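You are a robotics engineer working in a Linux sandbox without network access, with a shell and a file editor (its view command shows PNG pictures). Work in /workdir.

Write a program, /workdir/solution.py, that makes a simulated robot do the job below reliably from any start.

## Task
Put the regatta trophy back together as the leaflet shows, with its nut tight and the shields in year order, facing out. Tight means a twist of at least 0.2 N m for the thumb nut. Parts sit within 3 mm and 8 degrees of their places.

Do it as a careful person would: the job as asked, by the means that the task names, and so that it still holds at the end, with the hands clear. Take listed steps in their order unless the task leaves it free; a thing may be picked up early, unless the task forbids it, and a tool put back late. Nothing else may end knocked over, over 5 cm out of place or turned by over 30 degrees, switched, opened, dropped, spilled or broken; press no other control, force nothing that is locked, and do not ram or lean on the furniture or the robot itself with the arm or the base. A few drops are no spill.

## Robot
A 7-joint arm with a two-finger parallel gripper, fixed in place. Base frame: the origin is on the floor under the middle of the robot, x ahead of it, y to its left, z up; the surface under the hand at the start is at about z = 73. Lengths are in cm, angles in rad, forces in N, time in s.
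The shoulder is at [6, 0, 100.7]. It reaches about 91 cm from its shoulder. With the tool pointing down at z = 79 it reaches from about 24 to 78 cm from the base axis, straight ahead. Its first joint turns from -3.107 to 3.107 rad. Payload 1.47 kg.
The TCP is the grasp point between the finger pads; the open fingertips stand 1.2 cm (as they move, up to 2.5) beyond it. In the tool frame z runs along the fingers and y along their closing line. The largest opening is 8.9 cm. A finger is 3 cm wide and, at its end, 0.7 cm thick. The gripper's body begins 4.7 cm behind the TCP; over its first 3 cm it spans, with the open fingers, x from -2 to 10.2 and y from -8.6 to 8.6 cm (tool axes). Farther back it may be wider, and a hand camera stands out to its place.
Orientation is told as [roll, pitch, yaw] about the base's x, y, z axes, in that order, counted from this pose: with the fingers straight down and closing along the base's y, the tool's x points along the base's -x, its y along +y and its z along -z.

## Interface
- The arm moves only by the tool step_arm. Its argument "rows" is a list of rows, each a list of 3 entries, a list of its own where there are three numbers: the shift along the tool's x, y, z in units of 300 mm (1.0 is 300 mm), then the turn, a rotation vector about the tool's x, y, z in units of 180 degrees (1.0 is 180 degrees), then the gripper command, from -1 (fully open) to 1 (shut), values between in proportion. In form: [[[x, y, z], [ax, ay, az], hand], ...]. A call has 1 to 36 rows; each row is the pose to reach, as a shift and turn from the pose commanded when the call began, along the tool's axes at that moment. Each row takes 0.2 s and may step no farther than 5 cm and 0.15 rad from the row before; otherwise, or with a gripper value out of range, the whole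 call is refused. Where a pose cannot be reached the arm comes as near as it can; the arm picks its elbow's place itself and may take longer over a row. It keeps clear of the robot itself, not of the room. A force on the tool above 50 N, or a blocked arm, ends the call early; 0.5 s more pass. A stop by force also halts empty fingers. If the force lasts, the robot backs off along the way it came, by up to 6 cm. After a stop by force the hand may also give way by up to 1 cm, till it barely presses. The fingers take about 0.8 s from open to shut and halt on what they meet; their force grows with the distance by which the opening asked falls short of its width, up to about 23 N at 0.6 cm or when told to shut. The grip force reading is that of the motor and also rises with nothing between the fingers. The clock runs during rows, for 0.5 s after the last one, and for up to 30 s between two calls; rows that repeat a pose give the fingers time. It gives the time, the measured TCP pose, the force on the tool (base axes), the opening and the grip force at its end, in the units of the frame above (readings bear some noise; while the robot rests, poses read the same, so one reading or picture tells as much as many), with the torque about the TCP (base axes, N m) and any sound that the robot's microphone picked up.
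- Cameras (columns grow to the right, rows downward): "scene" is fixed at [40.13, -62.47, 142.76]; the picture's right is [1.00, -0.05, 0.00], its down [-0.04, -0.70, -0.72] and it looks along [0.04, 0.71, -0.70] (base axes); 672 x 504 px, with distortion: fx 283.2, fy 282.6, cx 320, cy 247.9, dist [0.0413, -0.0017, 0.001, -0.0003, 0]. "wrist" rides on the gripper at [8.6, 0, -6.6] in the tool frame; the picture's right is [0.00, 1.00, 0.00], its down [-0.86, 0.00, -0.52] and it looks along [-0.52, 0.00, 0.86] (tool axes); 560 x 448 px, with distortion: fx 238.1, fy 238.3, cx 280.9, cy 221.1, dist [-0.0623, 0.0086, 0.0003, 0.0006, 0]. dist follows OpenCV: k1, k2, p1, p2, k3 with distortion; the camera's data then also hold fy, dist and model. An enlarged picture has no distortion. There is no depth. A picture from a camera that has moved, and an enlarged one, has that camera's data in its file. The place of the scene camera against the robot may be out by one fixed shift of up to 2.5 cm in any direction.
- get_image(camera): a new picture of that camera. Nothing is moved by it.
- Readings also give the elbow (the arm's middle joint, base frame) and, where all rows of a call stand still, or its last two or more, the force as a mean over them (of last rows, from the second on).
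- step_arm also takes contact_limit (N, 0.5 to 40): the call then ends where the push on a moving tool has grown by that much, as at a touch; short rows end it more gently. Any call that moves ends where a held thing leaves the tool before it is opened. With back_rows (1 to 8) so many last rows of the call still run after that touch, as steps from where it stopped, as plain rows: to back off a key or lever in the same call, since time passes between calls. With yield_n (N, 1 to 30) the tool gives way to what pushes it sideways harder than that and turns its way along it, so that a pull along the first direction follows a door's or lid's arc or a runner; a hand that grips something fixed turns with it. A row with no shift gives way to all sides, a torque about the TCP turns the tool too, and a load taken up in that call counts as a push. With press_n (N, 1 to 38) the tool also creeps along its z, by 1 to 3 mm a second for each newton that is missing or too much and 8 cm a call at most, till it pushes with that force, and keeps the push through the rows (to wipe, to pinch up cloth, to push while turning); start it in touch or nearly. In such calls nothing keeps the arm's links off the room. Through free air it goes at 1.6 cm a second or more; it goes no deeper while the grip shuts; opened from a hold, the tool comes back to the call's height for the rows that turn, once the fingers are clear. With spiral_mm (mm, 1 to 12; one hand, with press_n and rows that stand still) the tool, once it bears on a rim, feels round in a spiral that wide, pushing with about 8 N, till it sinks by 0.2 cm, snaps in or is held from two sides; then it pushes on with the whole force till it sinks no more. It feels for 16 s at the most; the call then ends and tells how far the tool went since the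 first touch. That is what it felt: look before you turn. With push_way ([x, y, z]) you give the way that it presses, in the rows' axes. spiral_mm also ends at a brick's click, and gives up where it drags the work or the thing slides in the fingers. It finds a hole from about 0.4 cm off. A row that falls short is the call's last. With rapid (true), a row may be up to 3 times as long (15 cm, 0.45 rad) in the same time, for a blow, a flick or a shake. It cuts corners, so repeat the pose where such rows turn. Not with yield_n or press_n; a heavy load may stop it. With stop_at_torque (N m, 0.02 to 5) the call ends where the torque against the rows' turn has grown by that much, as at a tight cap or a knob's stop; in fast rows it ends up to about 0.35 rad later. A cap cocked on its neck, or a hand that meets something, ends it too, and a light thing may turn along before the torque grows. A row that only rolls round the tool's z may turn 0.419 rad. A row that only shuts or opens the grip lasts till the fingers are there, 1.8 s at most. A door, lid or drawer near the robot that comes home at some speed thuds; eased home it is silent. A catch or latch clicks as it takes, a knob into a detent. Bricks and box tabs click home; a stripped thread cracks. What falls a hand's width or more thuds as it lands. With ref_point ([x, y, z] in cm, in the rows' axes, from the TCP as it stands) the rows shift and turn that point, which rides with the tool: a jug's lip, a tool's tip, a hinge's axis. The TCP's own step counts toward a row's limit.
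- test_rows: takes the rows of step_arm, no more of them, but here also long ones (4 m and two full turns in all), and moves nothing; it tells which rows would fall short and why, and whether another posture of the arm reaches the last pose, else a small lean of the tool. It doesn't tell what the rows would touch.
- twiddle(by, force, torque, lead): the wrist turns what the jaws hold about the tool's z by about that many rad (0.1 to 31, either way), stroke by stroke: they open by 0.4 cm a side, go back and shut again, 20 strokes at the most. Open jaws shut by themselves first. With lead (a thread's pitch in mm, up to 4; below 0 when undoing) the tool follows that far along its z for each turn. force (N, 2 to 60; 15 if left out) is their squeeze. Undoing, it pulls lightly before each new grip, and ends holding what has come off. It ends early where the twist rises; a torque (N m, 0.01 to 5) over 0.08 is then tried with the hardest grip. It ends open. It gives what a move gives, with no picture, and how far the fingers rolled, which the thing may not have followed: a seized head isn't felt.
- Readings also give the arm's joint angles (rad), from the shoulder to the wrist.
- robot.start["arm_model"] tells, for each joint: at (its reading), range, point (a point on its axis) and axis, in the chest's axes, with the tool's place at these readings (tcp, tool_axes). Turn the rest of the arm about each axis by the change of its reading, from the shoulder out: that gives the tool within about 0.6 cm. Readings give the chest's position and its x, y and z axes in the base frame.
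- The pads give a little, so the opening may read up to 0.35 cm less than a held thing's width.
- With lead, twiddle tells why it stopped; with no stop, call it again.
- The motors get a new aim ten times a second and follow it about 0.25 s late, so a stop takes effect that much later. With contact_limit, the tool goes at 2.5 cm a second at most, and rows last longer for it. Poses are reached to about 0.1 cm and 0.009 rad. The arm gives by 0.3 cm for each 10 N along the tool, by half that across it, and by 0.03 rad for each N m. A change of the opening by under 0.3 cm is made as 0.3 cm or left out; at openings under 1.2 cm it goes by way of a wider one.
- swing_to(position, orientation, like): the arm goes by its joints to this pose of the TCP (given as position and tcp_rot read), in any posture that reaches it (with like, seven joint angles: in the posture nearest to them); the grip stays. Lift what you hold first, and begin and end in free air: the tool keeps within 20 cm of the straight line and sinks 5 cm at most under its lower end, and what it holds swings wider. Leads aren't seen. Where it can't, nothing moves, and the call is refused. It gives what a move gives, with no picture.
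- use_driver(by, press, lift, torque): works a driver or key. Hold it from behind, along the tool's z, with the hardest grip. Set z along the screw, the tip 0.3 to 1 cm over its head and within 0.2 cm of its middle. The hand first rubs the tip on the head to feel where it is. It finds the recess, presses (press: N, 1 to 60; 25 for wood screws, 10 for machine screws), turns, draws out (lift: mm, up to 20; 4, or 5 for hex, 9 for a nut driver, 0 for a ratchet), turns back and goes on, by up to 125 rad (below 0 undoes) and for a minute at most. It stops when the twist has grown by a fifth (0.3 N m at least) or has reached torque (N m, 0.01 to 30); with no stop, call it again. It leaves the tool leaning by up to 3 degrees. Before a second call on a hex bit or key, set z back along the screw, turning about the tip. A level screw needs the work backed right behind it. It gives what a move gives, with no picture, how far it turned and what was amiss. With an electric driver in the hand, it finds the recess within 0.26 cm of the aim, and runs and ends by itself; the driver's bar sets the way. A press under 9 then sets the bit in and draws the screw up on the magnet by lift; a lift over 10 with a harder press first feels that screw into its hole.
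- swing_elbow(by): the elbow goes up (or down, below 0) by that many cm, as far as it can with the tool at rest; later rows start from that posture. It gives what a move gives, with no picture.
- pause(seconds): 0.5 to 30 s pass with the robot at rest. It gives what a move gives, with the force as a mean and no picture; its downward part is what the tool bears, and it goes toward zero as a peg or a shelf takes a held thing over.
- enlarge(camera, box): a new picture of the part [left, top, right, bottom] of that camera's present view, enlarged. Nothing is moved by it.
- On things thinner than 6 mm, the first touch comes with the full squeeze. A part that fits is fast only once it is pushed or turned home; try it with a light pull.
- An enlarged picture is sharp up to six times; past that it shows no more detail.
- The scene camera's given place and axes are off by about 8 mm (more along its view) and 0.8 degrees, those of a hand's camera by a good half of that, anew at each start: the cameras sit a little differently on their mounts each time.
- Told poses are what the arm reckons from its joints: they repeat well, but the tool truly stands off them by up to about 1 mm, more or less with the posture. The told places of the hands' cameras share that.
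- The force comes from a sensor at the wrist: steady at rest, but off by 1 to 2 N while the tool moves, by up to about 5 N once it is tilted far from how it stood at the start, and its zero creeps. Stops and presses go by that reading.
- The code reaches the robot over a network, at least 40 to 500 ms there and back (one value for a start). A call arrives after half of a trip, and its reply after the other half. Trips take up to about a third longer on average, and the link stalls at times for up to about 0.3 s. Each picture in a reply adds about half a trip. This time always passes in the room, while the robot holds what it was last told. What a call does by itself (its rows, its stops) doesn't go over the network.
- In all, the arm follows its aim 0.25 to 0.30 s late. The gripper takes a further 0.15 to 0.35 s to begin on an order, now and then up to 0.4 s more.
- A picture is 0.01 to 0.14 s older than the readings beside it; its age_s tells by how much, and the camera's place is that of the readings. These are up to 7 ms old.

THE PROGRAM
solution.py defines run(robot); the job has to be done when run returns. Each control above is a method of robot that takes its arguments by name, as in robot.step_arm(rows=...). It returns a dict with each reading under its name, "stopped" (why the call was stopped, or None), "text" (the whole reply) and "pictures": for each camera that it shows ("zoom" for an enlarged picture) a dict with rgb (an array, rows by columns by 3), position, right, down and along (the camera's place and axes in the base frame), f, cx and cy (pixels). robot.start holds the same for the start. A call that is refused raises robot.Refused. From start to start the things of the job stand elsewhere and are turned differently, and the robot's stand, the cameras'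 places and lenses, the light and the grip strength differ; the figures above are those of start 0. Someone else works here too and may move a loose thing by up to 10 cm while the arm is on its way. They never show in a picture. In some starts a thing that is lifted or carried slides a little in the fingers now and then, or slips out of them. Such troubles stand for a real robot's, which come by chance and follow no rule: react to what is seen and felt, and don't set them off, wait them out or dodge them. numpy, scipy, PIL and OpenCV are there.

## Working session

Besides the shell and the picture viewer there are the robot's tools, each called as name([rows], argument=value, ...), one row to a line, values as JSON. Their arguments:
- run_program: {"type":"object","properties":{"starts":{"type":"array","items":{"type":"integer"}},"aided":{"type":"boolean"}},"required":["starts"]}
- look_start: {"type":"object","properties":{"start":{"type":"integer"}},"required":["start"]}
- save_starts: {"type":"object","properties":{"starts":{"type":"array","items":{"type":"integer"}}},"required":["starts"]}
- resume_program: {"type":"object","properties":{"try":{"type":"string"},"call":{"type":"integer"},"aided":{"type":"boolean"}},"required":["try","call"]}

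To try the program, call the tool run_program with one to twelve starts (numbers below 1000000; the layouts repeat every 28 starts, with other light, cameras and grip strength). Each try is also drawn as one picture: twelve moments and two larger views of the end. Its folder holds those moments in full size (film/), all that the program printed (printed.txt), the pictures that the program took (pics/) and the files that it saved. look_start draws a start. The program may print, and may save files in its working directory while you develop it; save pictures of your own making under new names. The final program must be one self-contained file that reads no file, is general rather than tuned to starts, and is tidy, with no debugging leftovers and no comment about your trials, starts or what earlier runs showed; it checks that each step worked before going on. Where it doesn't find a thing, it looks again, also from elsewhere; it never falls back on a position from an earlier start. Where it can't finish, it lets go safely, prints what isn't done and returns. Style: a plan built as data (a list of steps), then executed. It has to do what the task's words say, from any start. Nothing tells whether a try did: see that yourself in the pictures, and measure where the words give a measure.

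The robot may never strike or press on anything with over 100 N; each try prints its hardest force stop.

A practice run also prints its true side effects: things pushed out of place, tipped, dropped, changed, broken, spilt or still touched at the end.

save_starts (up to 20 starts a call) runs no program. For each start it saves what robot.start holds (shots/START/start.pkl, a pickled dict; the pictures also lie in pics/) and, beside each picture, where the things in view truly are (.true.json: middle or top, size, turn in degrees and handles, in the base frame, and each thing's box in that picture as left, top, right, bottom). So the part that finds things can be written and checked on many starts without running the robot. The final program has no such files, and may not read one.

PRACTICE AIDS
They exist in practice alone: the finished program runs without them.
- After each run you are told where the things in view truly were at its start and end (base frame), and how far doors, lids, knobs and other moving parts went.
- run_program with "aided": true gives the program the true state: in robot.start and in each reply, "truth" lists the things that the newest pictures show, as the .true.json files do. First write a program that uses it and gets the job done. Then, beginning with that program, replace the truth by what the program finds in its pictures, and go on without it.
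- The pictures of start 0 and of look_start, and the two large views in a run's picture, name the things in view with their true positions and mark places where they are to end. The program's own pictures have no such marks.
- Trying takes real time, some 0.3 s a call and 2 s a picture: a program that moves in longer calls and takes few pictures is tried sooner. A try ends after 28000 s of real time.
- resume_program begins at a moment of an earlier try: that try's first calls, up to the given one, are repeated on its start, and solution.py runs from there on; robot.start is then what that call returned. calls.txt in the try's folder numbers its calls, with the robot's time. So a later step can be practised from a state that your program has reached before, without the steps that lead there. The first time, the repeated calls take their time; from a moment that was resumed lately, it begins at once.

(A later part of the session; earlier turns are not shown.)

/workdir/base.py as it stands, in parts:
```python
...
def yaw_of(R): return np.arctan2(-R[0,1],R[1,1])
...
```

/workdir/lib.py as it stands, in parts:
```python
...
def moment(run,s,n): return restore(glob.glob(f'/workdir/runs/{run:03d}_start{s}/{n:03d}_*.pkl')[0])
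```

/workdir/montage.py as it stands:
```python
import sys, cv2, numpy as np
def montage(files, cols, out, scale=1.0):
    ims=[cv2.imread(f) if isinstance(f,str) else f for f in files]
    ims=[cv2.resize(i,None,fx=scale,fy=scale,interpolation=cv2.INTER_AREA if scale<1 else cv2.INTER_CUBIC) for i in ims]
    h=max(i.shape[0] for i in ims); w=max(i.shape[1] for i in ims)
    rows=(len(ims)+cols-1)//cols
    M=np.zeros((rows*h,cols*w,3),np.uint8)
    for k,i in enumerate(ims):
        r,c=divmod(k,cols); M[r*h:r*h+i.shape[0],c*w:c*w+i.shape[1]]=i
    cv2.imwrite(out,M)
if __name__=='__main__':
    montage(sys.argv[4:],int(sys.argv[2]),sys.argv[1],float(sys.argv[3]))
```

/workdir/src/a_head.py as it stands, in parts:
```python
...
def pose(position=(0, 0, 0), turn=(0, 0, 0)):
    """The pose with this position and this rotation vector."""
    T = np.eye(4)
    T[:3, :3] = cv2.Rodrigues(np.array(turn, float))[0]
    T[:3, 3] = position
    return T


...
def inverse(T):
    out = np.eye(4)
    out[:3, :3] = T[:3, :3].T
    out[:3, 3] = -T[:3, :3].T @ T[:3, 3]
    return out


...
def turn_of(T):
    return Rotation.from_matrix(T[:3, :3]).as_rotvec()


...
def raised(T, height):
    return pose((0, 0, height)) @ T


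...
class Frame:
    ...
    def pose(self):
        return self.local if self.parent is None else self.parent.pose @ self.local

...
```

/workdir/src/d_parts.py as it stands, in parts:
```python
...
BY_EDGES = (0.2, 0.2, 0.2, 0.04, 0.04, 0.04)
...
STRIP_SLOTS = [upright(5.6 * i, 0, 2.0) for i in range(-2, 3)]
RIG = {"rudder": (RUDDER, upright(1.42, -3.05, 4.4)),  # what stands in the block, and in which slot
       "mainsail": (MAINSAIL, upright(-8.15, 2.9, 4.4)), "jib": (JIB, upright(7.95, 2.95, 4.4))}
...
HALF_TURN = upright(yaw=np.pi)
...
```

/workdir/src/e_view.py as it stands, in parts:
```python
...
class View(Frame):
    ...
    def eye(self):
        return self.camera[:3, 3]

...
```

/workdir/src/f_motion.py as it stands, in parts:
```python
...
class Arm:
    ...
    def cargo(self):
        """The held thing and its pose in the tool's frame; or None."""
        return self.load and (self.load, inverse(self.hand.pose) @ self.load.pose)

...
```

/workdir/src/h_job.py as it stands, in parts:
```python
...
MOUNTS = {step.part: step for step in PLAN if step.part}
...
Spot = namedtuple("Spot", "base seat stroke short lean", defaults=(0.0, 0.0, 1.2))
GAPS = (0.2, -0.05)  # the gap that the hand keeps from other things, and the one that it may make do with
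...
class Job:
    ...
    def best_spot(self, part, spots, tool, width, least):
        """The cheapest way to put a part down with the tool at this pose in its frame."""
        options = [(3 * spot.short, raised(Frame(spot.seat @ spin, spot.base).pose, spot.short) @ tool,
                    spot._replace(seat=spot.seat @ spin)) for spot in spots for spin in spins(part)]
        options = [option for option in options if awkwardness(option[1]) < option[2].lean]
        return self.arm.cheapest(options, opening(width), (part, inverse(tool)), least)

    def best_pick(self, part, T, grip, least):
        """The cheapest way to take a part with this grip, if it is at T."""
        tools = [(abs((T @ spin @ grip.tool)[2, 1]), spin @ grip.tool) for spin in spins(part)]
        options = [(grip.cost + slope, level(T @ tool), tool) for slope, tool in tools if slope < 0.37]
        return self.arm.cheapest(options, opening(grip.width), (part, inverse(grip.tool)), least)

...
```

```bash
cd /workdir && cat src/f_motion.py src/b_arm.py; cat lib.py dev_log.py chain.py
```

```text
# ---------------------------------------------------------------- moving

Stance = namedtuple("Stance", "tool rise angles cost")  # the angles are those with the tool raised by `rise`


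def opening(width):
    """How wide the jaws open for a part of this width."""
    return min(width + (1.4 if width < THIN else 1.0), 8.9)


def awkwardness(T):
    """How far a tool pose is from pointing straight down.  With the camera below, less of that will do."""
    below = T[2, 0] < -0.1
    if T[2, 2] > (-0.45 if below else 0.15) or abs(T[2, 1]) > 0.37:
        return np.inf
    return float(np.arccos(min(-T[2, 2], 1.0)) + 0.1 * below)


class Arm:
    """Moves the hand among the things whose places are known."""

    def __init__(self, robot):
        self.robot, self.linkage = robot, Linkage(robot.start)
        self.hand, self.bias, self.jaws = Frame(), np.eye(4), -1.0
        self.things = []
        self.bounds = [Thing("pillar", PILLAR, pose(self.linkage.shoulder))]
        self.refused, self.leeway = [], 0.0
        self.load, self.load_width = None, 0.0
        self.note(robot.start)

    def note(self, reading):
        T = pose(reading["position"])
        T[:3, :3] = Rotation.from_euler("xyz", reading["tcp_rot"]).as_matrix()
        self.told = T @ DOWNWARD
        self.hand.put(self.told @ self.bias)
        self.reading, self.angles = reading, np.array(reading["joint angles"])
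        self.width = round(max(reading["width"], 0.0), 1)

    def align(self, T):
        """Takes the hand to be at this pose, where the arm reckons a slightly different one."""
        self.bias = inverse(self.told) @ T
        self.hand.put(T)

    def call(self, control, **arguments):
        """Works one of the robot's controls.  Gives the reason if it was stopped."""
        try:
            self.note(getattr(self.robot, control)(**arguments))
        except self.robot.Refused as refusal:
            raise Refusal(f"refused: {refusal}") from None
        stopped = self.reading["stopped"]
        if self.load and ("left the tool" in (stopped or "") or self.reading["width"] < self.load_width / 2):
            part, self.load = self.load, None
            part.put(part.pose)
            raise Missing(part, "has slipped out of the fingers")
        return stopped

    def move(self, T, step=3.0, **options):
        """Goes straight to a pose.  Gives the reason if it is stopped on the way."""
        while True:
            D = inverse(self.hand.pose) @ T
            shift, turn = D[:3, 3], turn_of(D)
            count = int(max(np.linalg.norm(shift) / step, np.linalg.norm(turn) / 0.1)) + 1
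            parts = [min(k / count, 1.0) for k in range(1, count + 2)][:36]
            rows = [[list(part * shift / 30), list(part * turn / np.pi), self.jaws] for part in parts]
            stopped = self.call("step_arm", rows=rows, **options)
            if stopped or parts[-1] == 1.0 or gap_between(self.hand.pose, T)[0] > np.linalg.norm(shift) - 0.5:
                return stopped

    def reach(self, T, step=3.0, **options):
        """Goes straight to a pose, through what should be free air."""
        stopped = self.move(T, step, **options)
        if not stopped and gap_between(self.hand.pose, T)[0] > 0.3:
            stopped = self.move(T, step, **options)
        if stopped or gap_between(self.hand.pose, T)[0] > 0.6:
            raise Trouble(f"the hand did not get there: {stopped}")

    def rise(self, height, step=3.0):
        self.move(raised(self.hand.pose, height), step)

    def set_jaws(self, width):
        self.jaws = float(np.clip(1 - (width - 0.07) / 4.44, -1, 1))
        self.call("step_arm", rows=[[[0, 0, 0], [0, 0, 0], self.jaws]] * 3)

    def cargo(self):
        """The held thing and its pose in the tool's frame; or None."""
        return self.load and (self.load, inverse(self.hand.pose) @ self.load.pose)

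    def clearance(self, T, width, cargo=None, angles=None, skip=None, most=3.0):
        """The least gap between the room's things and the arm with its tool at T.

        Round a part that is skipped, the hand may feel its way into the clutter's room by the leeway.
        """
        leeway = self.leeway if skip else 0.0
        bodies = [(GRIPPER, T, 0.5), (fingers(round(width, 1)), T, 0.0)]
        if cargo:
            skip = cargo[0]
            bodies.append((skip.shape, T @ cargo[1], 0.0))
        standing = [(thing.shape, thing.pose, leeway * (thing.kind is CLUTTER))
                    for thing in self.bounds + self.things if thing is not skip and thing is not self.load]
        for shape, A, spare in bodies:
            most = min(most, underside(shape, A) - TABLE - spare + 0.3)
            for other, B, give in standing:
                most = distance_between(shape, A, other, B, most + spare - give) - spare + give
        if angles is not None:
            elbow, wrist = self.linkage.forward(angles)[1][[3, 5]]
            links = np.vstack([np.linspace(elbow, wrist, 10), np.linspace(wrist, apply(T, -24.7 * UP), 3)])
            most = min(most, links[:, 2].min() - TABLE - 7.0)
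            for other, B, _ in standing[1:]:
                most = other.distance(apply(inverse(B), links), most + 7.0) - 7.0
        return most

    def posture(self, T, rise, width, skip=None):
        """The best stance in which the arm gets to T and to `rise` above it; or None."""
        options = []
        for swivel in (0.0, 0.4, -0.4, 0.8, -0.8, 1.15, -1.15):
            low = self.linkage.solve(T, swivel)
            high = None if low is None else self.linkage.solve(raised(T, rise), swivel, low)
            ease = min(self.linkage.ease(low), self.linkage.ease(high))
            if ease > 0.1 and abs(high[6] - low[6]) < 1 and high[5] * low[5] > 0 \
                    and all(np.abs(high - other).max() > 0.15 for other in self.refused) \
                    and self.clearance(T, width, None, low, skip, 1.0) > 0.1:
                cost = 3 * max(0.3 - ease, 0) + 0.5 * abs(swivel) + 0.02 * abs(high[6]) + 0.3 * (high[5] < 0)
                options.append(Stance(T, rise, high, cost))
            if options and ease > 0.3:
                break
        return min(options, key=lambda option: option.cost, default=None)

    def stance(self, T, width, cargo, least=0.2):
        """How the hand can come straight down on T, and go up again, with and without a part; or None."""
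        part, hold = cargo
        if awkwardness(T) == np.inf:
            return None
        gap = self.clearance(T, width, skip=part, most=1.0)
        if gap < least or all(self.linkage.solve(T, swivel) is None for swivel in (0.0, 0.8)):
            return None
        over = apply(T @ hold, part.shape.vertices)[:, 2].max() - underside(fingers(round(width, 1)), T)
        hovers = []
        for rise in np.arange(1.5, 25, 1.5):
            gap = min(gap, self.clearance(raised(T, rise), width, skip=part, most=1.0))
            if gap < least:
                break
            room = self.clearance(raised(T, rise), width, cargo, most=2.0) if rise > max(over + 1.5, 4.0) else 0
            if room > 0.6:
                hovers.append((rise, awkwardness(T) + 2 * max(0.45 - gap, 0) + 0.5 * (room < 1.3)))
            if room > 1.3:
                break
        for rise, cost in reversed(hovers):
            found = self.posture(T, rise, width, part)
            if found:
                return found._replace(cost=found.cost + cost)
        return None

    def cheapest(self, options, width, cargo, least):
        """Of options (cost, tool pose, label), the cheapest with a stance: its cost, stance and label."""
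        best = np.inf, None, None
        for cost, T, label in sorted(options, key=lambda option: option[0] + awkwardness(option[1])):
            if cost + awkwardness(T) >= best[0] - 0.03:
                break
            stance = self.stance(T, width, cargo, least)
            if stance and cost + stance.cost < best[0]:
                best = cost + stance.cost, stance, label
        return best

    def retreat(self):
        """Goes straight up till the hand and its load are clear of all that is known."""
        if self.jaws == 1 and not self.load:
            self.set_jaws(opening(self.load_width))
        for height in np.arange(0, 22, 2.0):
            if self.clearance(raised(self.hand.pose, height), self.width, self.cargo()) > 1.5:
                break
        self.rise(height + 1.0, 1.0)

    def aloft(self, angles, height, nearer):
        """A posture with hand and load that high, over the given one or about that much nearer the robot; or None."""
        T = self.linkage.forward(angles)[0]
        bodies = [(GRIPPER, T), (fingers(self.width), T)]
        if self.load:
            bodies.append((self.load.shape, T @ self.cargo()[1]))
        lowest = min(underside(*body) for body in bodies)
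        if lowest >= TABLE + height:
            return angles
        inward = np.r_[unit(self.linkage.shoulder[:2] - T[:2, 3]), 0]
        for pull in (0, 4, -4, 8, -8, 12, 18):
            above = pose((nearer + pull) * inward) @ raised(T, TABLE + height - lowest)
            found = self.linkage.solve(above, angles[2], angles)
            if found is not None:
                found[6] = np.clip(angles[6] + wrap(found[6] - angles[6]), -2.9, 2.9)
            if self.linkage.ease(found) > 0.1:
                return found
        return None

    def route(self, goal):
        """Postures that lead to the goal with room to spare on the way; a load is kept low."""
        def room(angles):
            return self.clearance(self.linkage.forward(angles)[0], self.width, self.cargo(), angles)

        def legs(postures, length):
            for a, b in zip(postures, postures[1:]):
                count = int(np.ceil((np.abs(b - a) * (1, 1, 1, 1, 0.5, 0.5, 0.25)).max() / length))
                yield from np.linspace(a, b, count + 1)[1:]

        needed = 0.8 * min(room(self.angles), room(goal)) - 0.1
        nearby = gap_between(self.hand.pose, self.linkage.forward(goal)[0])[0] < 8
        heights = (0,) * nearby + (7, 11) * bool(self.load) + (17, 22, 27, 32, 37)
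        for nearer, height in product((0, 3, 7), heights):
            postures = [self.angles, self.aloft(self.angles, height, nearer), self.aloft(goal, height, nearer), goal]
            if all(angles is not None for angles in postures) \
                    and all(room(angles) >= needed for angles in legs(postures, 0.03)):
                return list(legs(postures, 0.7))
        raise Trouble("no free way for the arm")

    def swing(self, angles, T):
        """Goes to a posture, with the tool at T; in short, wary moves where the robot will not swing."""
        turn = Rotation.from_matrix((T @ DOWNWARD)[:3, :3]).as_euler("xyz")
        try:
            stopped = self.call("swing_to", position=list(T[:3, 3]), orientation=list(turn), like=list(angles))
        except Refusal:
            for between in np.linspace(self.angles, angles, 6)[1:-1]:
                self.reach(self.linkage.forward(between)[0], contact_limit=12)
            stopped = self.move(T, contact_limit=12)
        if stopped:
            raise Trouble(stopped)

    def travel(self, stance):
        """Goes through free air to the raised pose of a stance."""
        goal = raised(stance.tool, stance.rise)
        try:
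            for angles in self.route(stance.angles)[:-1]:
                self.swing(angles, self.linkage.forward(angles)[0])
            self.swing(stance.angles, goal)
            self.reach(goal)
        except Missing:
            raise
        except Trouble:
            self.refused.append(stance.angles)
            raise


# ---------------------------------------------------------------- the arm

class Linkage:
    """Forward and inverse kinematics from the robot's own description."""

    def __init__(self, start):
        model = start["arm_model"]
        chest = np.array(start["chest position"], float)
        self.rest = np.array(model["at"])
        self.limits = np.array(model["range"])
        self.points = np.array(model["point"]) + chest
        self.axes = unit(np.array(model["axis"]))
        self.tool = np.eye(4)
        self.tool[:3, :3] = Rotation.from_matrix(np.array(model["tool_axes"]).T).as_matrix()
        self.tool[:3, 3] = np.array(model["tcp"]) + chest
        self.shoulder = self.points[0]

    def forward(self, angles):
        """The tool's pose, and a point and the direction of each joint's axis."""
        R, t = np.eye(3), np.zeros(3)
        points, axes = np.empty((7, 3)), np.empty((7, 3))
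        for i, change in enumerate(angles - self.rest):
            points[i], axes[i] = R @ self.points[i] + t, R @ self.axes[i]
            step = cv2.Rodrigues(axes[i] * change)[0]
            R, t = step @ R, step @ (t - points[i]) + points[i]
        T = np.eye(4)
        T[:3, :3], T[:3, 3] = R, t
        return T @ self.tool, points, axes

    def bearing(self, position):
        return float(np.arctan2(position[1] - self.shoulder[1], position[0] - self.shoulder[0]))

    def radius(self, position):
        return float(np.hypot(*(position[:2] - self.shoulder[:2])))

    def solve(self, T, swivel=0.0, near=None):
        """Joint angles for a pose, elbow up, with the third joint at swivel; or None."""
        if near is None:
            wrist = T[:3, 3] - 24 * T[:3, 2]
            heading = self.bearing(wrist)
            stretch = np.clip((self.radius(wrist) - 42) / 30, -0.6, 0.9)
            near = [heading - swivel, 0.7 * stretch, swivel, 2.1 - 1.4 * stretch, 0, 1.2,
                    wrap(heading - yaw_of(T) - np.pi)]
        angles = np.array(near, float)
        angles[2] = swivel
        free = [0, 1, 3, 4, 5, 6]
        for _ in range(30):
            now, points, axes = self.forward(angles)
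            miss = np.r_[(T[:3, 3] - now[:3, 3]) / 30, cv2.Rodrigues(T[:3, :3] @ now[:3, :3].T)[0].ravel()]
            if np.linalg.norm(miss) < 1e-3:
                angles[6] = wrap(angles[6])
                return angles
            J = np.c_[np.cross(axes, now[:3, 3] - points) / 30, axes].T[:, free]
            step = np.linalg.solve(J.T @ J + 1e-4 * np.eye(6), J.T @ miss)
            angles[free] += step * min(1.0, 0.5 / np.abs(step).max())
        return None

    def ease(self, angles):
        """How far a posture stays from the joints' ends, full stretch, a straight wrist and leaning back."""
        if angles is None:
            return -1.0
        room = np.minimum(angles - self.limits[:, 0], self.limits[:, 1] - angles)
        return float(min(room.min(), angles[3] - 0.35, abs(angles[5]) - 0.1, angles[1] + 0.75))

import glob, pickle, os, time, json, sys
for f in sorted(glob.glob('/workdir/src/[a-z]_*.py')):
    if 'h_job' in f and os.environ.get('NOJOB'): continue
    exec(compile(open(f).read(),f,'exec'))
from montage import montage
np.set_printoptions(precision=3,suppress=True,linewidth=170)
def load(f): return pickle.load(open(f,'rb'))
def draw(v,things,scale=1.0,gamma=0.75):
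    im=((v.rgb[...,::-1]/255.)**gamma*255).astype(np.uint8)
    im=cv2.resize(im,None,fx=scale,fy=scale,interpolation=cv2.INTER_CUBIC)
    for t in things:
        pts,w,px,n=v.outline(t)
        if not len(px): continue
        r=max(1.2,0.05/v.pixel_size(pts.mean(0)))
        off,cl=v.edges_near(px,n,r)
        for p,o,c in zip(px,off,cl):
            q=(p+0.5)*scale-0.5
            cv2.circle(im,(int(round(q[0]*16)),int(round(q[1]*16))),10,(0,255,0) if abs(o)<r and c>0.4 else (255,0,255),-1,cv2.LINE_AA,4)
    return im
class FakeRobot:
    class Refused(Exception): pass
    def __init__(s,start): s.start=load(f'/workdir/shots/{start%28}/start.pkl'); s.start.setdefault('stopped',None)
NAMES={'plinth':'trophy plinth','round tier':'round tier','bell foot':'bell foot','column':'column','sea disc':'sea disc','thumb nut':'thumb nut','hull':'boat hull'}
def truth_of(s):
    tr={}
    for f in glob.glob(f'/workdir/shots/{s%28}/pics/*.true.json'):
        cur={}
        for t in json.load(open(f))['things']: cur.setdefault(t['name'],[]).append(t)
        for n,v in cur.items():
            if len(v)>=len(tr.get(n,[])): tr[n]=v
    for f in glob.glob(f'/workdir/runs/015_start*/truth.pkl'):
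        if int(f.split('_start')[1].split('/')[0])%28==s%28:
            for n,v in load(f).items(): tr.setdefault(n,v)
    T=lambda n:upright(*tr[n][0]['centre'][:2],TABLE,np.radians(tr[n][0]['yaw']))
    out={k:T(n) for k,n in NAMES.items() if n in tr}
    if 'hull' in out: out['hull']=out['hull']@upright(0.73)
    out['block']=T('rudder')@upright(-0.14,3.05); ys=tr['year shield']
    out['strip']=T('shield strip') if 'shield strip' in tr else upright(*np.mean([y['centre'][:2] for y in ys],0),TABLE,np.radians(ys[0]['yaw']))
    if 'leaflet' in tr: out['leaflet']=T('leaflet')
    elif os.path.exists(f'/workdir/runs/014_start{s%28}/true.pkl'): out['leaflet']=load(f'/workdir/runs/014_start{s%28}/true.pkl')['leaflet']
    return out,tr
def sweeps(s,mount,things=(),key='pic'):
    ds=[load(f'/workdir/runs/015_start{s}/sweep{k}.pkl') for k in range(7)]
    return [View(d[key],mount,[(fingers(d['width']),d['hand'])],things) for d in ds]
SW=[122,123,135,113,120,127,131,114,124,139,125]
def restore(f):
    """job and views from a logged moment"""
    d=load(f); s=int(f.split('_start')[1].split('/')[0]); job=Job(FakeRobot(s)); job.eye.mount.put(d['mount']); job.arm.hand.put(d['hand']); job.arm.width=d['width']; job.arm.angles=d['angles']
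    job.hold.put(d['hold'][0],job.arm.hand); job.hold.local=d['hold'][1]; job.arm.load_width=d['load_width']; job.scout.calibrated=True; job.grip=d.get('grip') and Grip(*d['grip']); job.eye.on_tool=d.get('on_tool',job.eye.on_tool)
    for n,(home,local,par) in d['things'].items():
        t=job.things[n]; t.put(home,None if par is None else job.hold if par=='hold' else job.things[par]); t.local=local
        if par=='hold': job.arm.load=t
    job.arm.things[:]=[job.things[n] for n in d['known']]
    job.arm.bounds[1:]=[Thing('furniture',k,parent=job.things['leaflet']) for k in (FURNITURE,CLUTTER)]
    views=[View(p,job.eye.mount,[(fingers(w),h)],job.arm.things) for p,h,w,_ in d['views']]
    for v,x in zip(views,d['views']): v.truth=x[3]
    return job,views
def moment(run,s,n): return restore(glob.glob(f'/workdir/runs/{run:03d}_start{s}/{n:03d}_*.pkl')[0])


# ---- development hooks
import pickle, time, traceback
DEV = {"n": 0, "truth": {}, "calls": 0}
np.set_printoptions(precision=3, suppress=True, linewidth=170)
def draw(v, things, gamma=0.75):
    im = ((v.rgb[..., ::-1] / 255.) ** gamma * 255).astype(np.uint8).copy()
    for t in things:
        pts, w, px, n = v.outline(t)
        if not len(px): continue
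        r = max(1.2, 0.05 / v.pixel_size(pts.mean(0)))
        off, cl = v.edges_near(px, n, r)
        for p, o, c in zip(px, off, cl):
            cv2.circle(im, (int(round(p[0] * 16)), int(round(p[1] * 16))), 10, (0, 255, 0) if abs(o) < r and c > 0.4 else (255, 0, 255), -1, cv2.LINE_AA, 4)
    return im
def state():
    job = DEV["job"]
    return dict(call=DEV["calls"], mount=job.eye.mount.local, hand=job.arm.hand.pose, width=job.arm.width, hold=(job.hold.home, job.hold.local),
                on_tool=job.eye.on_tool, grip=job.grip and tuple(job.grip), known=[t.name for t in job.arm.things], angles=job.arm.angles, load_width=job.arm.load_width, tight=job.tight,
                things={t.name: (t.home, t.local, getattr(t.parent, "name", None if t.parent is None else "hold")) for t in job.things.values()})
def log(word, views, things, extra=""):
    DEV["n"] += 1
    name = f"{DEV['n']:03d}_{word}_{things[0].name.split()[0]}"
    t = things[0]; ims = []
    for v in views:
        im = draw(v, things); cv2.putText(im, name, (4, 14), 0, 0.5, (0, 255, 255), 1); ims.append(cv2.resize(im, (560, 448)))
    if ims: cv2.imwrite(name + ".jpg", np.hstack(ims[:3]))
    offs = [np.array(x["centre"]) - t.middle for v in views[-1:] for x in v.truth or [] if t.name.split()[-1] in x["name"] or t.name in x["name"]]
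    if offs: extra += f" true-off {min(offs, key=np.linalg.norm).round(1)}"
    if offs and word == "rank": extra += " " + str([(x["centre"][2], x["tilt"]) for x in views[-1].truth if x["name"].split()[-1] in (t.name.split()[-1], "sail") and x.get("tilt", 0) > 8])
    print(" ", name, "c", DEV["calls"], [round(support(views, [x]), 2) for x in things[:1] + things[:1][0].chain[1:][-1:] if isinstance(x, Thing)], extra)
    pickle.dump(dict(state(), views=[(v.pic, v.told_hand, v.width, v.truth) for v in views]), open(name + ".pkl", "wb"))
def delta(f):
    D = inverse(f.home) @ f.local; return f"{D[:3,3].round(2)} {np.degrees(turn_of(D)).round(1)}"
class Spy:
    def __init__(s, r): s.r = r; s.start = r.start; s.Refused = r.Refused; s.take(r.start)
    def take(s, rep):
        cur = {}
        for t in rep.get("truth") or []: cur.setdefault(t["name"], []).append(t)
        for n, ts in cur.items():
            old = DEV["truth"].get(n); held = DEV.get("job") and DEV["job"].arm.load
            if old and n != "year shield" and np.linalg.norm(np.subtract(old[0]["centre"], ts[0]["centre"])) > 0.45 and not (held and (held.name.split()[-1] in n or held.name in n)):
                print("   MOVED", n, old[0]["centre"], ts[0]["centre"], old[0].get("yaw"), ts[0].get("yaw"), ts[0].get("tilt"), "call", DEV["calls"])
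        DEV["truth"].update(cur); DEV["last_truth"] = rep.get("truth")
        if rep.get("pictures"): DEV["pic"] = list(rep["pictures"].values())[0]
    def __getattr__(s, name):
        def call(**kw):
            try: rep = getattr(s.r, name)(**kw)
            except s.Refused as e: print("   REFUSED", name, str(e)[:150]); raise
            finally: DEV["calls"] += 1
            s.take(rep)
            if rep["stopped"] or name == "twiddle" or "press_n" in kw or "heard" in rep["text"]:
                print("   ", name, "c", DEV["calls"], rep["position"], rep["ft_force"], "w", rep["width"], "spiral" * ("press_n" in kw), (rep["stopped"] or "")[:70], [l for l in rep["text"].split("\n") if l.startswith("heard")] or "")
            return rep
        return call
def wrap_method(cls, name, after=None, before=None):
    f = getattr(cls, name)
    def g(self, *a, **k):
        if before: before(self, *a, **k)
        try: out = f(self, *a, **k)
        except (Trouble, Defeat) as e:
            if after: after(self, e, *a, **k)
            raise
        if after: after(self, out, *a, **k)
        return out
    setattr(cls, name, g)
def on_look(eye, v, *a, **k):
    if isinstance(v, View): DEV["view"] = v; v.pic, v.told_hand, v.width, v.truth = DEV["pic"], eye.arm.hand.pose, eye.arm.width, DEV["last_truth"]
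wrap_method(Eye, "look", on_look)
wrap_method(Scout, "confirm", lambda s, out, views, thing, *a, **k: log("MISS" if out else "conf", views, [thing] + [t for t in s.group(thing.chain[-1]) if t is not thing], delta(thing) if thing.parent else ""))
wrap_method(Job, "refit_load", lambda j, out, *a, **k: log("held", [DEV["view"]], [j.arm.load], delta(j.hold) + f" w{j.arm.reading['width']}" + (f" home {j.hold.home[:3,3].round(2)} {np.degrees(turn_of(j.hold.home)).round(1)}" if gap_between(j.hold.home, np.eye(4))[0] > 0.25 or gap_between(j.hold.home, np.eye(4))[1] > 0.04 else "")))
def on_rank(s, out, views, thing, places):
    keep = thing.home, thing.local, thing.parent; thing.put(*out[0][1:])
    vs = sorted(views, key=lambda v: -v.outline(thing)[1].sum())
    log("rank", vs, s.group(thing), str([(round(m, 2), *Frame(T, p).pose[:3, 3].round(1).tolist(), round(T[2, 2], 1), p and p.name) for m, T, p in out[:3]]).replace("np.float64", ""))
    thing.home, thing.local, thing.parent = keep
wrap_method(Scout, "rank", on_rank)
wrap_method(Scout, "single_out", lambda s, out, thing, *a: print("  single_out", thing.name, out, thing.middle.round(1), thing.pose[2, :3].round(2), "merit", DEV.get("merit"), "cpu", round(time.process_time())))
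wrap_method(Scout, "merit", lambda s, out, *a: DEV.update(merit=round(float(out), 2)))
wrap_method(Scout, "calibrate", lambda s, out: print("  calibrated", out, delta(s.eye.mount), "c", DEV["calls"]))
def before_read(s, views, shields):
    for sh in shields: print("   face", sh.local[:3, 3].round(1), [f and (round(float(f[0]), 2), int(f[1]), f[2].round(2).tolist()) for f in (v.face(sh) for v in views)])
plain_read = Scout.read_shields
Scout.read_shields = lambda s, views, shields: (before_read(s, views, shields), plain_read(views, shields))[1]
wrap_method(Eye, "centre", lambda e, out: print("   centre", e.on_tool[:3, 3].round(2), "bias", e.arm.bias[:3, 3].round(2)))
wrap_method(Job, "sound", lambda j, out, *a: print("   sounded", j.hold.local[:3, 3].round(2)))
wrap_method(Job, "drag", lambda j, out, part: print("  drag", part.name, out))
def lean(T): return round(float(np.degrees(np.arccos(min(1, -T[2, 2])))) * (1 if T[2, 0] > -0.01 else -1))
wrap_method(Job, "choose_grip", lambda j, out, step: isinstance(out, tuple) and out[0] and print("  grip w", out[0].width, "lean", lean(out[1].tool), "cost", round(out[1].cost, 2), "rise", out[1].rise, out[1].angles.round(1)))
wrap_method(Job, "choose_spot", lambda j, out, step, skip: isinstance(out, tuple) and print("  spot", out[0].base and out[0].base.name, out[0].seat[:3, 3].round(1), round(out[0].seat[2, 2], 1), "short", out[0].short, "lean", lean(out[1].tool), "cost", round(out[1].cost, 2), "rise", out[1].rise, out[1].angles.round(1)))
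wrap_method(Job, "insert", lambda j, out, spot: j.arm.load and print("   inserted", j.offset(spot).round(2), j.arm.reading["ft_force"]))
wrap_method(Job, "mount", before=lambda j, step: j.done(step) or print(step.part, "c", DEV["calls"], "t", j.arm.reading["clock"], "cpu", round(time.process_time())))
wrap_method(Job, "__init__", lambda j, out, robot: DEV.update(job=j))
clean_run = run
def front_view(job):
    plinth = job.things["plinth"]
    if plinth in job.arm.things and any(job.eye.visit(apply(plinth.pose, (0, -4.5, 5)), d, yaw_of(plinth.pose) + 1.57, (-0.2, -0.4, 0)) for d in (26, 32, 38)):
        v = job.eye.look(np.vstack([s.corners for s in job.scout.shields]), 2.0); job.scout.confirm([v], plinth); before_read(job.scout, [v], job.scout.shields)
        cv2.imwrite("front.png", v.rgb[..., ::-1])
def run(robot):
    try:
        clean_run(Spy(robot))
        if "front" in DEVOPT: front_view(DEV["job"])
    except Exception: traceback.print_exc(file=__import__("sys").stdout)
    print("END c", DEV["calls"], "t", DEV["job"].arm.reading["clock"], "cpu", round(time.process_time())); print(" " * 3000)
DEVOPT = {"front"}
"""chain.py PART_FILTER SEED_PARITY: geometry-only play of the regrip chain from random landings"""
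from lib import *
rng = np.random.default_rng(int(sys.argv[2]))
names = [n for n in MOUNTS if any(k in n for k in sys.argv[1].split(','))]
WORLDS = load('tmp/worlds.pkl')
def world(s, upto):
    tr = WORLDS.get(s); job = Job(FakeRobot(s)); job.scout.calibrated = True
    if tr is None: return None
    for n in LOOSE: job.things[n].put(tr[n])
    job.arm.things[:] = list(job.things.values())
    job.arm.bounds[1:] = [Thing('furniture', k, parent=job.things['leaflet']) for k in (FURNITURE, CLUTTER)]
    for n, st in MOUNTS.items():
        if n == upto: break
        job.things[n].put(st.seat @ job.things[n].kind.sag, job.things[st.base])
    return job
def play(job, step):
    part, arm, story = job.things[step.part], job.arm, []
    for k in range(6):
        job.origin = part.pose
        grip, stance = job.choose_grip(step)
        if not grip: return story + ['NOGRIP']
        arm.hand.put(stance.tool); arm.width = grip.width; job.hold.put(np.eye(4), arm.hand); part.put(inverse(grip.tool), job.hold); arm.load = part; job.grip = grip
        arm.hand.put(raised(stance.tool, stance.rise))
        try: spot, st2 = job.choose_spot(step, 0)
        except Trouble: return story + ['NOSPOT']
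        arm.load = None; part.put(spot.seat, spot.base)
        story.append(f"w{grip.width}>{spot.base.name if spot.base else 'up%.0f' % spot.seat[2,2]}")
        if spot.base is job.things[step.base] and job.sits(part, step.seat): return story + ['OK']
    return story + ['LOOP']
if __name__ == "__main__":
  for s in range(int(sys.argv[2]) % 2, 28, 2):
    name = names[rng.integers(len(names))]; job = world(s, name)
    if job is None: continue
    part, step = job.things[name], MOUNTS[name]; a, b = part.middle, job.things['plinth'].middle
    for _ in range(200):
        rest = part.kind.rests[rng.integers(part.kind.round, len(part.kind.rests))]
        p = a + rng.random() * (b - a) + rng.normal(0, 4, 3)
        T = upright(*p[:2], TABLE, rng.random() * 6.28) @ pose(-apply(rest, part.shape.middle) * (1, 1, 0)) @ rest
        if all(distance_between(o.shape, o.pose, part.shape, T, 1.0) > 0.1 for o in job.arm.things if o is not part): break
    part.put(T); t = time.process_time()
    print(s, name, 'up%.0f' % T[2, 2], ' '.join(play(job, step)), round(time.process_time() - t), flush=True)
```

```bash
cd /workdir && ls runs | tail -8; ls runs/034_start13 | grep -i jib | grep pkl | head -60; grep -n -E "^jib|grip w|spot|trying|DROP" runs/034_start13/printed.txt | tail -60 | cut -c1-170
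```

```text
033_start1
033_start13
033_start16
033_start21
034_start13
034_start21
034_start4
034_start8
103_conf_jib.pkl
104_conf_jib.pkl
105_held_jib.pkl
106_rank_jib.pkl
107_rank_jib.pkl
108_conf_jib.pkl
109_conf_jib.pkl
110_held_jib.pkl
111_held_jib.pkl
112_conf_jib.pkl
113_conf_jib.pkl
114_conf_jib.pkl
115_held_jib.pkl
116_held_jib.pkl
117_conf_jib.pkl
118_conf_jib.pkl
119_conf_jib.pkl
120_held_jib.pkl
121_held_jib.pkl
122_conf_jib.pkl
123_conf_jib.pkl
124_conf_jib.pkl
125_held_jib.pkl
126_held_jib.pkl
127_conf_jib.pkl
128_conf_jib.pkl
129_conf_jib.pkl
130_held_jib.pkl
131_held_jib.pkl
132_conf_jib.pkl
133_conf_jib.pkl
134_conf_jib.pkl
135_held_jib.pkl
136_held_jib.pkl
137_conf_jib.pkl
138_conf_jib.pkl
139_conf_jib.pkl
140_held_jib.pkl
141_held_jib.pkl
142_conf_jib.pkl
143_conf_jib.pkl
144_conf_jib.pkl
145_held_jib.pkl
146_held_jib.pkl
147_conf_jib.pkl
148_conf_jib.pkl
149_conf_jib.pkl
150_held_jib.pkl
151_held_jib.pkl
152_conf_jib.pkl
153_conf_jib.pkl
154_conf_jib.pkl
155_held_jib.pkl
156_held_jib.pkl
157_conf_jib.pkl
158_conf_jib.pkl
159_conf_jib.pkl
160_held_jib.pkl
161_held_jib.pkl
162_conf_jib.pkl
41:  spot plinth [0.  0.7 5.2] 1.0 short 0.0 lean 35 cost 1.4 rise 12.0 [ 1.2  0.1 -0.4  2.2  0.9  0.4 -1.2]
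48:  grip w 2.6 lean 15 cost 0.29 rise 4.5 [ 1.4  0.7  0.   1.6  0.3  0.9 -1.6]
52:  spot plinth [0.  0.7 6.8] 1.0 short 0.0 lean 15 cost 0.52 rise 10.5 [ 0.9  0.2  0.   2.   0.   0.7 -0.1]
59:  grip w 5.0 lean 0 cost 0.01 rise 4.5 [ 1.3  0.7  0.   1.5 -0.   0.9 -0.3]
63:  spot plinth [0.  0.7 9.4] 1.0 short 0.0 lean 0 cost 0.01 rise 7.5 [ 0.9  0.3  0.   1.7  0.   1.1 -0.5]
70:  grip w 5.5 lean 0 cost 0.01 rise 4.5 [ 1.2  0.   0.   2.5 -0.   0.6 -0.6]
74:the hull has slipped out of the fingers; trying again
79:  grip w 5.5 lean 0 cost 0.01 rise 4.5 [ 1.2  0.   0.   2.5  0.   0.6 -0.6]
83:  spot plinth [ 0.   0.7 10.6] 1.0 short 0.0 lean 0 cost 0.04 rise 6.0 [ 0.9  0.4  0.   1.7  0.   1.1 -1.6]
90:  grip w 2.7 lean 0 cost 0.0 rise 4.5 [ 1.5  0.5  0.   1.8 -0.   0.8 -0.1]
94:  spot plinth [ 0.   0.7 13.2] 1.0 short 0.0 lean 1 cost 0.46 rise 4.5 [ 0.9  0.3  0.   1.7  0.   1.1 -1.6]
104:  grip w 1.0 lean 0 cost 0.03 rise 6.0 [0.3 0.3 0.  1.9 0.  0.9 1.2]
109:  spot hull [7.6 0.  2.6] 1.0 short 0.0 lean 1 cost 0.04 rise 6.0 [0.7 0.4 0.  1.6 0.  1.2 1.4]
116:  grip w 0.3 lean -2 cost 0.06 rise 9.0 [0.5 0.4 0.  1.6 0.  1.2 1.3]
123:the mainsail has slipped out of the fingers; trying again
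133:the mainsail had to be drawn into the open; trying again
143:the mainsail had to be drawn into the open; trying again
153:the mainsail had to be drawn into the open; trying again
160:  grip w 1.4 lean 27 cost 1.12 rise 6.0 [ 0.7  0.7  0.   1.4 -0.5  1.1  2.1]
165:the mainsail is not where it was; trying again
175:the mainsail had to be drawn into the open; trying again
183:the mainsail had to be drawn into the open; trying again
188:  grip w 6.8 lean 0 cost 0.37 rise 6.0 [ 0.6  0.8  0.   1.3  0.   1.  -1.1]
193:  spot hull [-2.9  0.   2.6] 1.0 short 0.0 lean 91 cost 2.64 rise 12.0 [-0.2  0.6  1.2  2.6 -0.  -1.3 -0.5]
199:jib c 636 t 1456.4 cpu 264
200:  grip w 0.3 lean 0 cost 0.02 rise 9.0 [ 0.3  0.5  0.   1.5 -0.   1.2  1.1]
207:the jib has slipped out of the fingers; trying again
212:jib c 682 t 1530.2 cpu 272
213:  grip w 5.9 lean 0 cost 0.03 rise 4.5 [ 0.5  0.9  0.   1.3 -0.   1.  -1.5]
218:  spot None [ 4.4 59.  73.5] -0.0 short 0.0 lean 2 cost 0.07 rise 4.5 [ 1.6  0.5  0.   1.8 -0.   0.8  0.1]
222:jib c 706 t 1581.6 cpu 287
223:  grip w 5.9 lean 0 cost 0.0 rise 4.5 [ 1.6  0.5  0.   1.8 -0.   0.8  0. ]
228:  spot None [15.  52.6 73.5] -0.0 short 0.0 lean 3 cost 0.25 rise 4.5 [ 1.4  0.4  0.   2.1 -0.1  0.7 -0.1]
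232:jib c 727 t 1624.4 cpu 301
233:  grip w 5.9 lean 0 cost 0.0 rise 4.5 [ 1.4  0.4  0.   2.1 -0.   0.7 -0.2]
238:  spot None [ 4.4 59.  73.5] -0.0 short 0.0 lean 3 cost 0.31 rise 4.5 [ 1.6  0.5  0.   1.8 -0.1  0.8  0.1]
242:jib c 748 t 1665.6 cpu 314
243:  grip w 5.9 lean 0 cost 0.0 rise 4.5 [ 1.6  0.5  0.   1.8 -0.   0.8  0.1]
248:  spot None [15.  52.6 73.5] -0.0 short 0.0 lean 3 cost 0.19 rise 4.5 [ 1.4  0.4  0.   2.1 -0.1  0.7 -0.1]
252:jib c 769 t 1708.6 cpu 327
253:  grip w 5.9 lean 0 cost 0.0 rise 4.5 [ 1.4  0.4  0.   2.1 -0.   0.7 -0.1]
258:  spot None [ 4.4 59.  73.5] -0.0 short 0.0 lean 3 cost 0.42 rise 4.5 [ 1.6  0.5  0.   1.8 -0.1  0.8  0.1]
262:jib c 790 t 1750.0 cpu 341
263:  grip w 5.9 lean 0 cost 0.0 rise 4.5 [ 1.6  0.5  0.   1.8 -0.   0.8  0.1]
268:  spot None [15.  52.6 73.5] -0.0 short 0.0 lean 3 cost 0.23 rise 4.5 [ 1.4  0.4  0.   2.1 -0.1  0.7 -0.1]
272:jib c 811 t 1793.6 cpu 354
273:  grip w 5.9 lean 0 cost 0.0 rise 4.5 [ 1.4  0.4  0.   2.1 -0.   0.7 -0.2]
278:  spot None [ 4.4 59.  73.5] -0.0 short 0.0 lean 2 cost 0.06 rise 4.5 [ 1.6  0.5  0.   1.8 -0.   0.8  0.1]
282:jib c 832 t 1837.1 cpu 368
283:  grip w 5.9 lean 0 cost 0.0 rise 4.5 [ 1.6  0.5  0.   1.8 -0.   0.8  0.1]
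288:  spot None [15.  52.6 73.5] -0.0 short 0.0 lean 3 cost 0.27 rise 4.5 [ 1.4  0.4  0.   2.1 -0.1  0.7 -0.1]
292:jib c 853 t 1880.3 cpu 381
293:  grip w 5.9 lean 0 cost 0.0 rise 4.5 [ 1.4  0.4  0.   2.1 -0.   0.7 -0.2]
298:  spot None [ 4.4 59.  73.5] -0.0 short 0.0 lean 3 cost 0.21 rise 4.5 [ 1.6  0.5  0.   1.8 -0.1  0.8  0.1]
302:jib c 874 t 1922.3 cpu 395
303:  grip w 5.9 lean 0 cost 0.0 rise 4.5 [ 1.6  0.5  0.   1.8 -0.   0.8  0.1]
308:  spot None [15.  52.6 73.5] -0.0 short 0.0 lean 2 cost 0.12 rise 4.5 [ 1.4  0.4  0.   2.1 -0.1  0.7 -0.1]
312:jib c 895 t 1964.4 cpu 409
313:  grip w 5.9 lean 0 cost 0.0 rise 4.5 [ 1.4  0.4  0.   2.1 -0.   0.7 -0.2]
318:  spot None [ 4.4 59.  73.5] -0.0 short 0.0 lean 2 cost 0.18 rise 4.5 [ 1.6  0.5  0.   1.8 -0.1  0.8  0.1]
```

```bash
cd /workdir && sed -n 199,232p runs/034_start13/printed.txt | cut -c1-200; cat > t56.py <<'E'
from lib import *
job,_=moment(34,13,114)
step=MOUNTS['jib']; part=job.things['jib']; arm=job.arm
job.origin=part.pose
print('hull',job.things['hull'].pose[:3,3],np.degrees(yaw_of(job.things['hull'].pose)),'block',job.things['block'].pose[:3,3],np.degrees(yaw_of(job.things['block'].pose)))
for k,spots in enumerate(job.spots(step)):
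    print('list',k,len(spots))
    for g in part.kind.grips:
        p=job.best_pick(part,part.pose,g,GAPS[0])
        if p[1] or (k<3 and g.slack is BY_EDGES):
            for least in GAPS:
                c,st,sp=job.best_spot(part,spots,g.tool,g.width,least)
                if st: print('   w',g.width,'cost',round(g.cost,2),'pick',round(p[0],2),'least',least,'spot',round(c,2),sp.short)
job,_=moment(34,13,115); part=job.things['jib']; arm=job.arm
job.origin=np.eye(4)
_,hold=arm.cargo()
print('held', arm.width, job.hold.local[:3,3], np.degrees(turn_of(job.hold.local)))
for k,spots in enumerate(job.spots(step)):
    for least in GAPS:
        c,st,sp=job.best_spot(part,spots,inverse(hold),arm.width,least); print(k,least,c)
E
python t56.py
```

```text
jib c 636 t 1456.4 cpu 264
  grip w 0.3 lean 0 cost 0.02 rise 9.0 [ 0.3  0.5  0.   1.5 -0.   1.2  1.1]
   centre [ 8.58 -0.01 -6.75] bias [ 0.11 -0.07 -0.02]
  103_conf_jib c 646 [0.91, 0.89] [ 0.03  0.07 -0.01] [0. 0. 0.] true-off [-0. -0.  0.]
  104_conf_jib c 649 [0.93, 0.91] [-0.    0.07 -0.01] [0.  0.  0.4] true-off [ 0.  -0.1 -0.1]
  105_held_jib c 652 [0.91] [ 0.01 -0.   -0.02] [-0.  -0.  -0.1] w0.29 true-off [-0.  -0.  -0.1]
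   MOVED jib sail [55.6, 27.2, 86.8] [56.1, 27.2, 83.5] -82.0 -84.0 3 call 655
  ## dropped jib [55.6 27.2 86.9]
the jib has slipped out of the fingers; trying again
   MOVED jib sail [56.1, 27.2, 83.5] [65.0, 29.9, 73.3] -84.0 26.0 91 call 656
  106_rank_jib c 663 [0.83] [((0.84), 64.4, 33.9, 73.5, (-0.0), None), ((0.53), 62.7, 32.5, 73.5, (-0.0), None), (0.41, 52.7, 30.5, 77.9, (-0.0), None)] true-off [-0.2 -0.   0.1] [(73.3, 91)]
  107_rank_jib c 682 [0.72] [((0.72), 64.3, 33.9, 73.5, (-0.0), None), ((0.44), 62.7, 32.5, 73.5, (-0.0), None)] true-off [-0.1 -0.   0.1] [(73.3, 91)]
  single_out jib True [65.1 29.9 73.3] [ 0.06  1.   -0.04] merit 0.74 cpu 272
jib c 682 t 1530.2 cpu 272
  grip w 5.9 lean 0 cost 0.03 rise 4.5 [ 0.5  0.9  0.   1.3 -0.   1.  -1.5]
  108_conf_jib c 689 [0.82]  true-off [-0.1  0.1  0. ]
    step_arm c 691 [64.35, 31.49, 74.9] [-0.5, -0.4, 1.7] w 6.84  stopped in row 27: the force on the tool changed by as much as was ask 
  109_conf_jib c 693 [0.75]  true-off [-0.1  0.1  0. ]
  110_held_jib c 696 [0.85] [-0.03  0.06  0.02] [ 1.6 -0.6  0.2] w5.88 true-off [-0.1  0.1 -0.1]
  spot None [ 4.4 59.  73.5] -0.0 short 0.0 lean 2 cost 0.07 rise 4.5 [ 1.6  0.5  0.   1.8 -0.   0.8  0.1]
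  111_held_jib c 702 [0.85] [ 0.    0.07 -0.01] [ 2.2 -0.2  0.2] w5.88 true-off [-0.2  0.1 -0.1]
    step_arm c 703 [3.15, 56.87, 75.28] [-0.5, -0.2, 2.1] w 5.88  stopped in row 20: the force on the tool changed by as much as was ask 
  112_conf_jib c 706 [0.82]  true-off [-0.1  0.1  0. ]
jib c 706 t 1581.6 cpu 287
  grip w 5.9 lean 0 cost 0.0 rise 4.5 [ 1.6  0.5  0.   1.8 -0.   0.8  0. ]
  113_conf_jib c 711 [0.83]  true-off [-0.1  0.1  0. ]
    step_arm c 713 [3.21, 56.9, 74.93] [-0.3, -0.6, 1.1] w 6.76  stopped in row 27: the force on the tool changed by as much as was ask 
  114_conf_jib c 715 [0.76]  true-off [-0.1  0.1 -0. ]
  115_held_jib c 718 [0.87] [ 0.04  0.1  -0.03] [ 3.  -0.2 -0.1] w5.88 true-off [-0.1  0.1 -0.1]
  spot None [15.  52.6 73.5] -0.0 short 0.0 lean 3 cost 0.25 rise 4.5 [ 1.4  0.4  0.   2.1 -0.1  0.7 -0.1]
  116_held_jib c 723 [0.87] [ 0.04  0.1  -0.02] [ 3.1 -0.3 -0. ] w5.88 true-off [-0.1  0.  -0. ]
    step_arm c 724 [13.75, 50.49, 75.34] [-0.8, -1.0, 1.7] w 5.88  stopped in row 21: the force on the tool changed by as much as was ask 
  117_conf_jib c 727 [0.83]  true-off [-0.1  0.1  0. ]
jib c 727 t 1624.4 cpu 301
hull [42.723 42.945 83.595] -37.463620358659824 block [57.415 20.77  73.066] -49.750416431370844
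list 0 6
list 1 12
list 2 0
list 3 0
list 4 0
list 5 47
   w 5.9 cost 1.0 pick 1.01 least 0.2 spot 0.03 0.0
   w 5.9 cost 1.0 pick 1.01 least -0.05 spot 0.03 0.0
   w 5.9 cost 1.0 pick 1.46 least 0.2 spot 0.03 0.0
   w 5.9 cost 1.0 pick 1.46 least -0.05 spot 0.03 0.0
   w 5.9 cost 1.1 pick 1.85 least 0.2 spot 0.32 0.0
   w 5.9 cost 1.1 pick 1.85 least -0.05 spot 0.32 0.0
   w 1.6 cost 1.2 pick 1.21 least 0.2 spot 0.16 0.0
   w 1.6 cost 1.2 pick 1.21 least -0.05 spot 0.16 0.0
   w 1.6 cost 1.2 pick 2.07 least 0.2 spot 0.56 0.0
   w 1.6 cost 1.2 pick 2.07 least -0.05 spot 0.56 0.0
   w 1.8 cost 1.2 pick 1.88 least 0.2 spot 0.62 0.0
   w 1.8 cost 1.2 pick 1.88 least -0.05 spot 0.62 0.0
   w 1.6 cost 1.2 pick 1.66 least 0.2 spot 0.15 0.0
   w 1.6 cost 1.2 pick 1.66 least -0.05 spot 0.15 0.0
   w 1.8 cost 1.2 pick 2.63 least 0.2 spot 0.55 0.0
   w 1.8 cost 1.2 pick 2.63 least -0.05 spot 0.55 0.0
   w 1.6 cost 1.2 pick 2.2 least 0.2 spot 0.63 0.0
   w 1.6 cost 1.2 pick 2.2 least -0.05 spot 0.63 0.0
held 5.9 [ 0.018  0.096 -0.013] [ 2.986 -0.373 -0.095]
0 0.2 inf
0 -0.05 inf
1 0.2 inf
1 -0.05 inf
2 0.2 inf
2 -0.05 inf
3 0.2 inf
3 -0.05 inf
4 0.2 inf
4 -0.05 inf
5 0.2 0.25425614476326464
5 -0.05 0.25425614476326464
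```

```bash
cd /workdir && cat > t57.py <<'E'
from lib import *
job,_=moment(34,13,114)
step=MOUNTS['jib']; part=job.things['jib']; arm=job.arm
blk=job.things['block']
for name,holder,slot,stroke in [(n,blk,RIG[n][1],2.2) for n in RIG]+[('strip%d'%i,job.things['strip'],raised(s,1.0),1.2) for i,s in enumerate(STRIP_SLOTS)]:
  for turn in (np.eye(4),HALF_TURN):
    spots=[Spot(holder,slot@turn,stroke,short,2.0) for short in np.arange(0,stroke-0.55,0.3)]
    out=[]
    for g in part.kind.grips:
        if g.slack is BY_EDGES:
            c,st,sp=job.best_spot(part,spots,g.tool,g.width,GAPS[0])
            if st: out.append((g.width,round(c,2),round(sp.short,1)))
    print(name,turn[0,0].round(),out)
E
python t57.py
```

```text
rudder 1.0 []
rudder -1.0 []
mainsail 1.0 []
mainsail -1.0 []
jib 1.0 []
jib -1.0 []
strip0 1.0 []
strip0 -1.0 []
strip1 1.0 []
strip1 -1.0 []
strip2 1.0 []
strip2 -1.0 []
strip3 1.0 []
strip3 -1.0 []
strip4 1.0 []
strip4 -1.0 []
```

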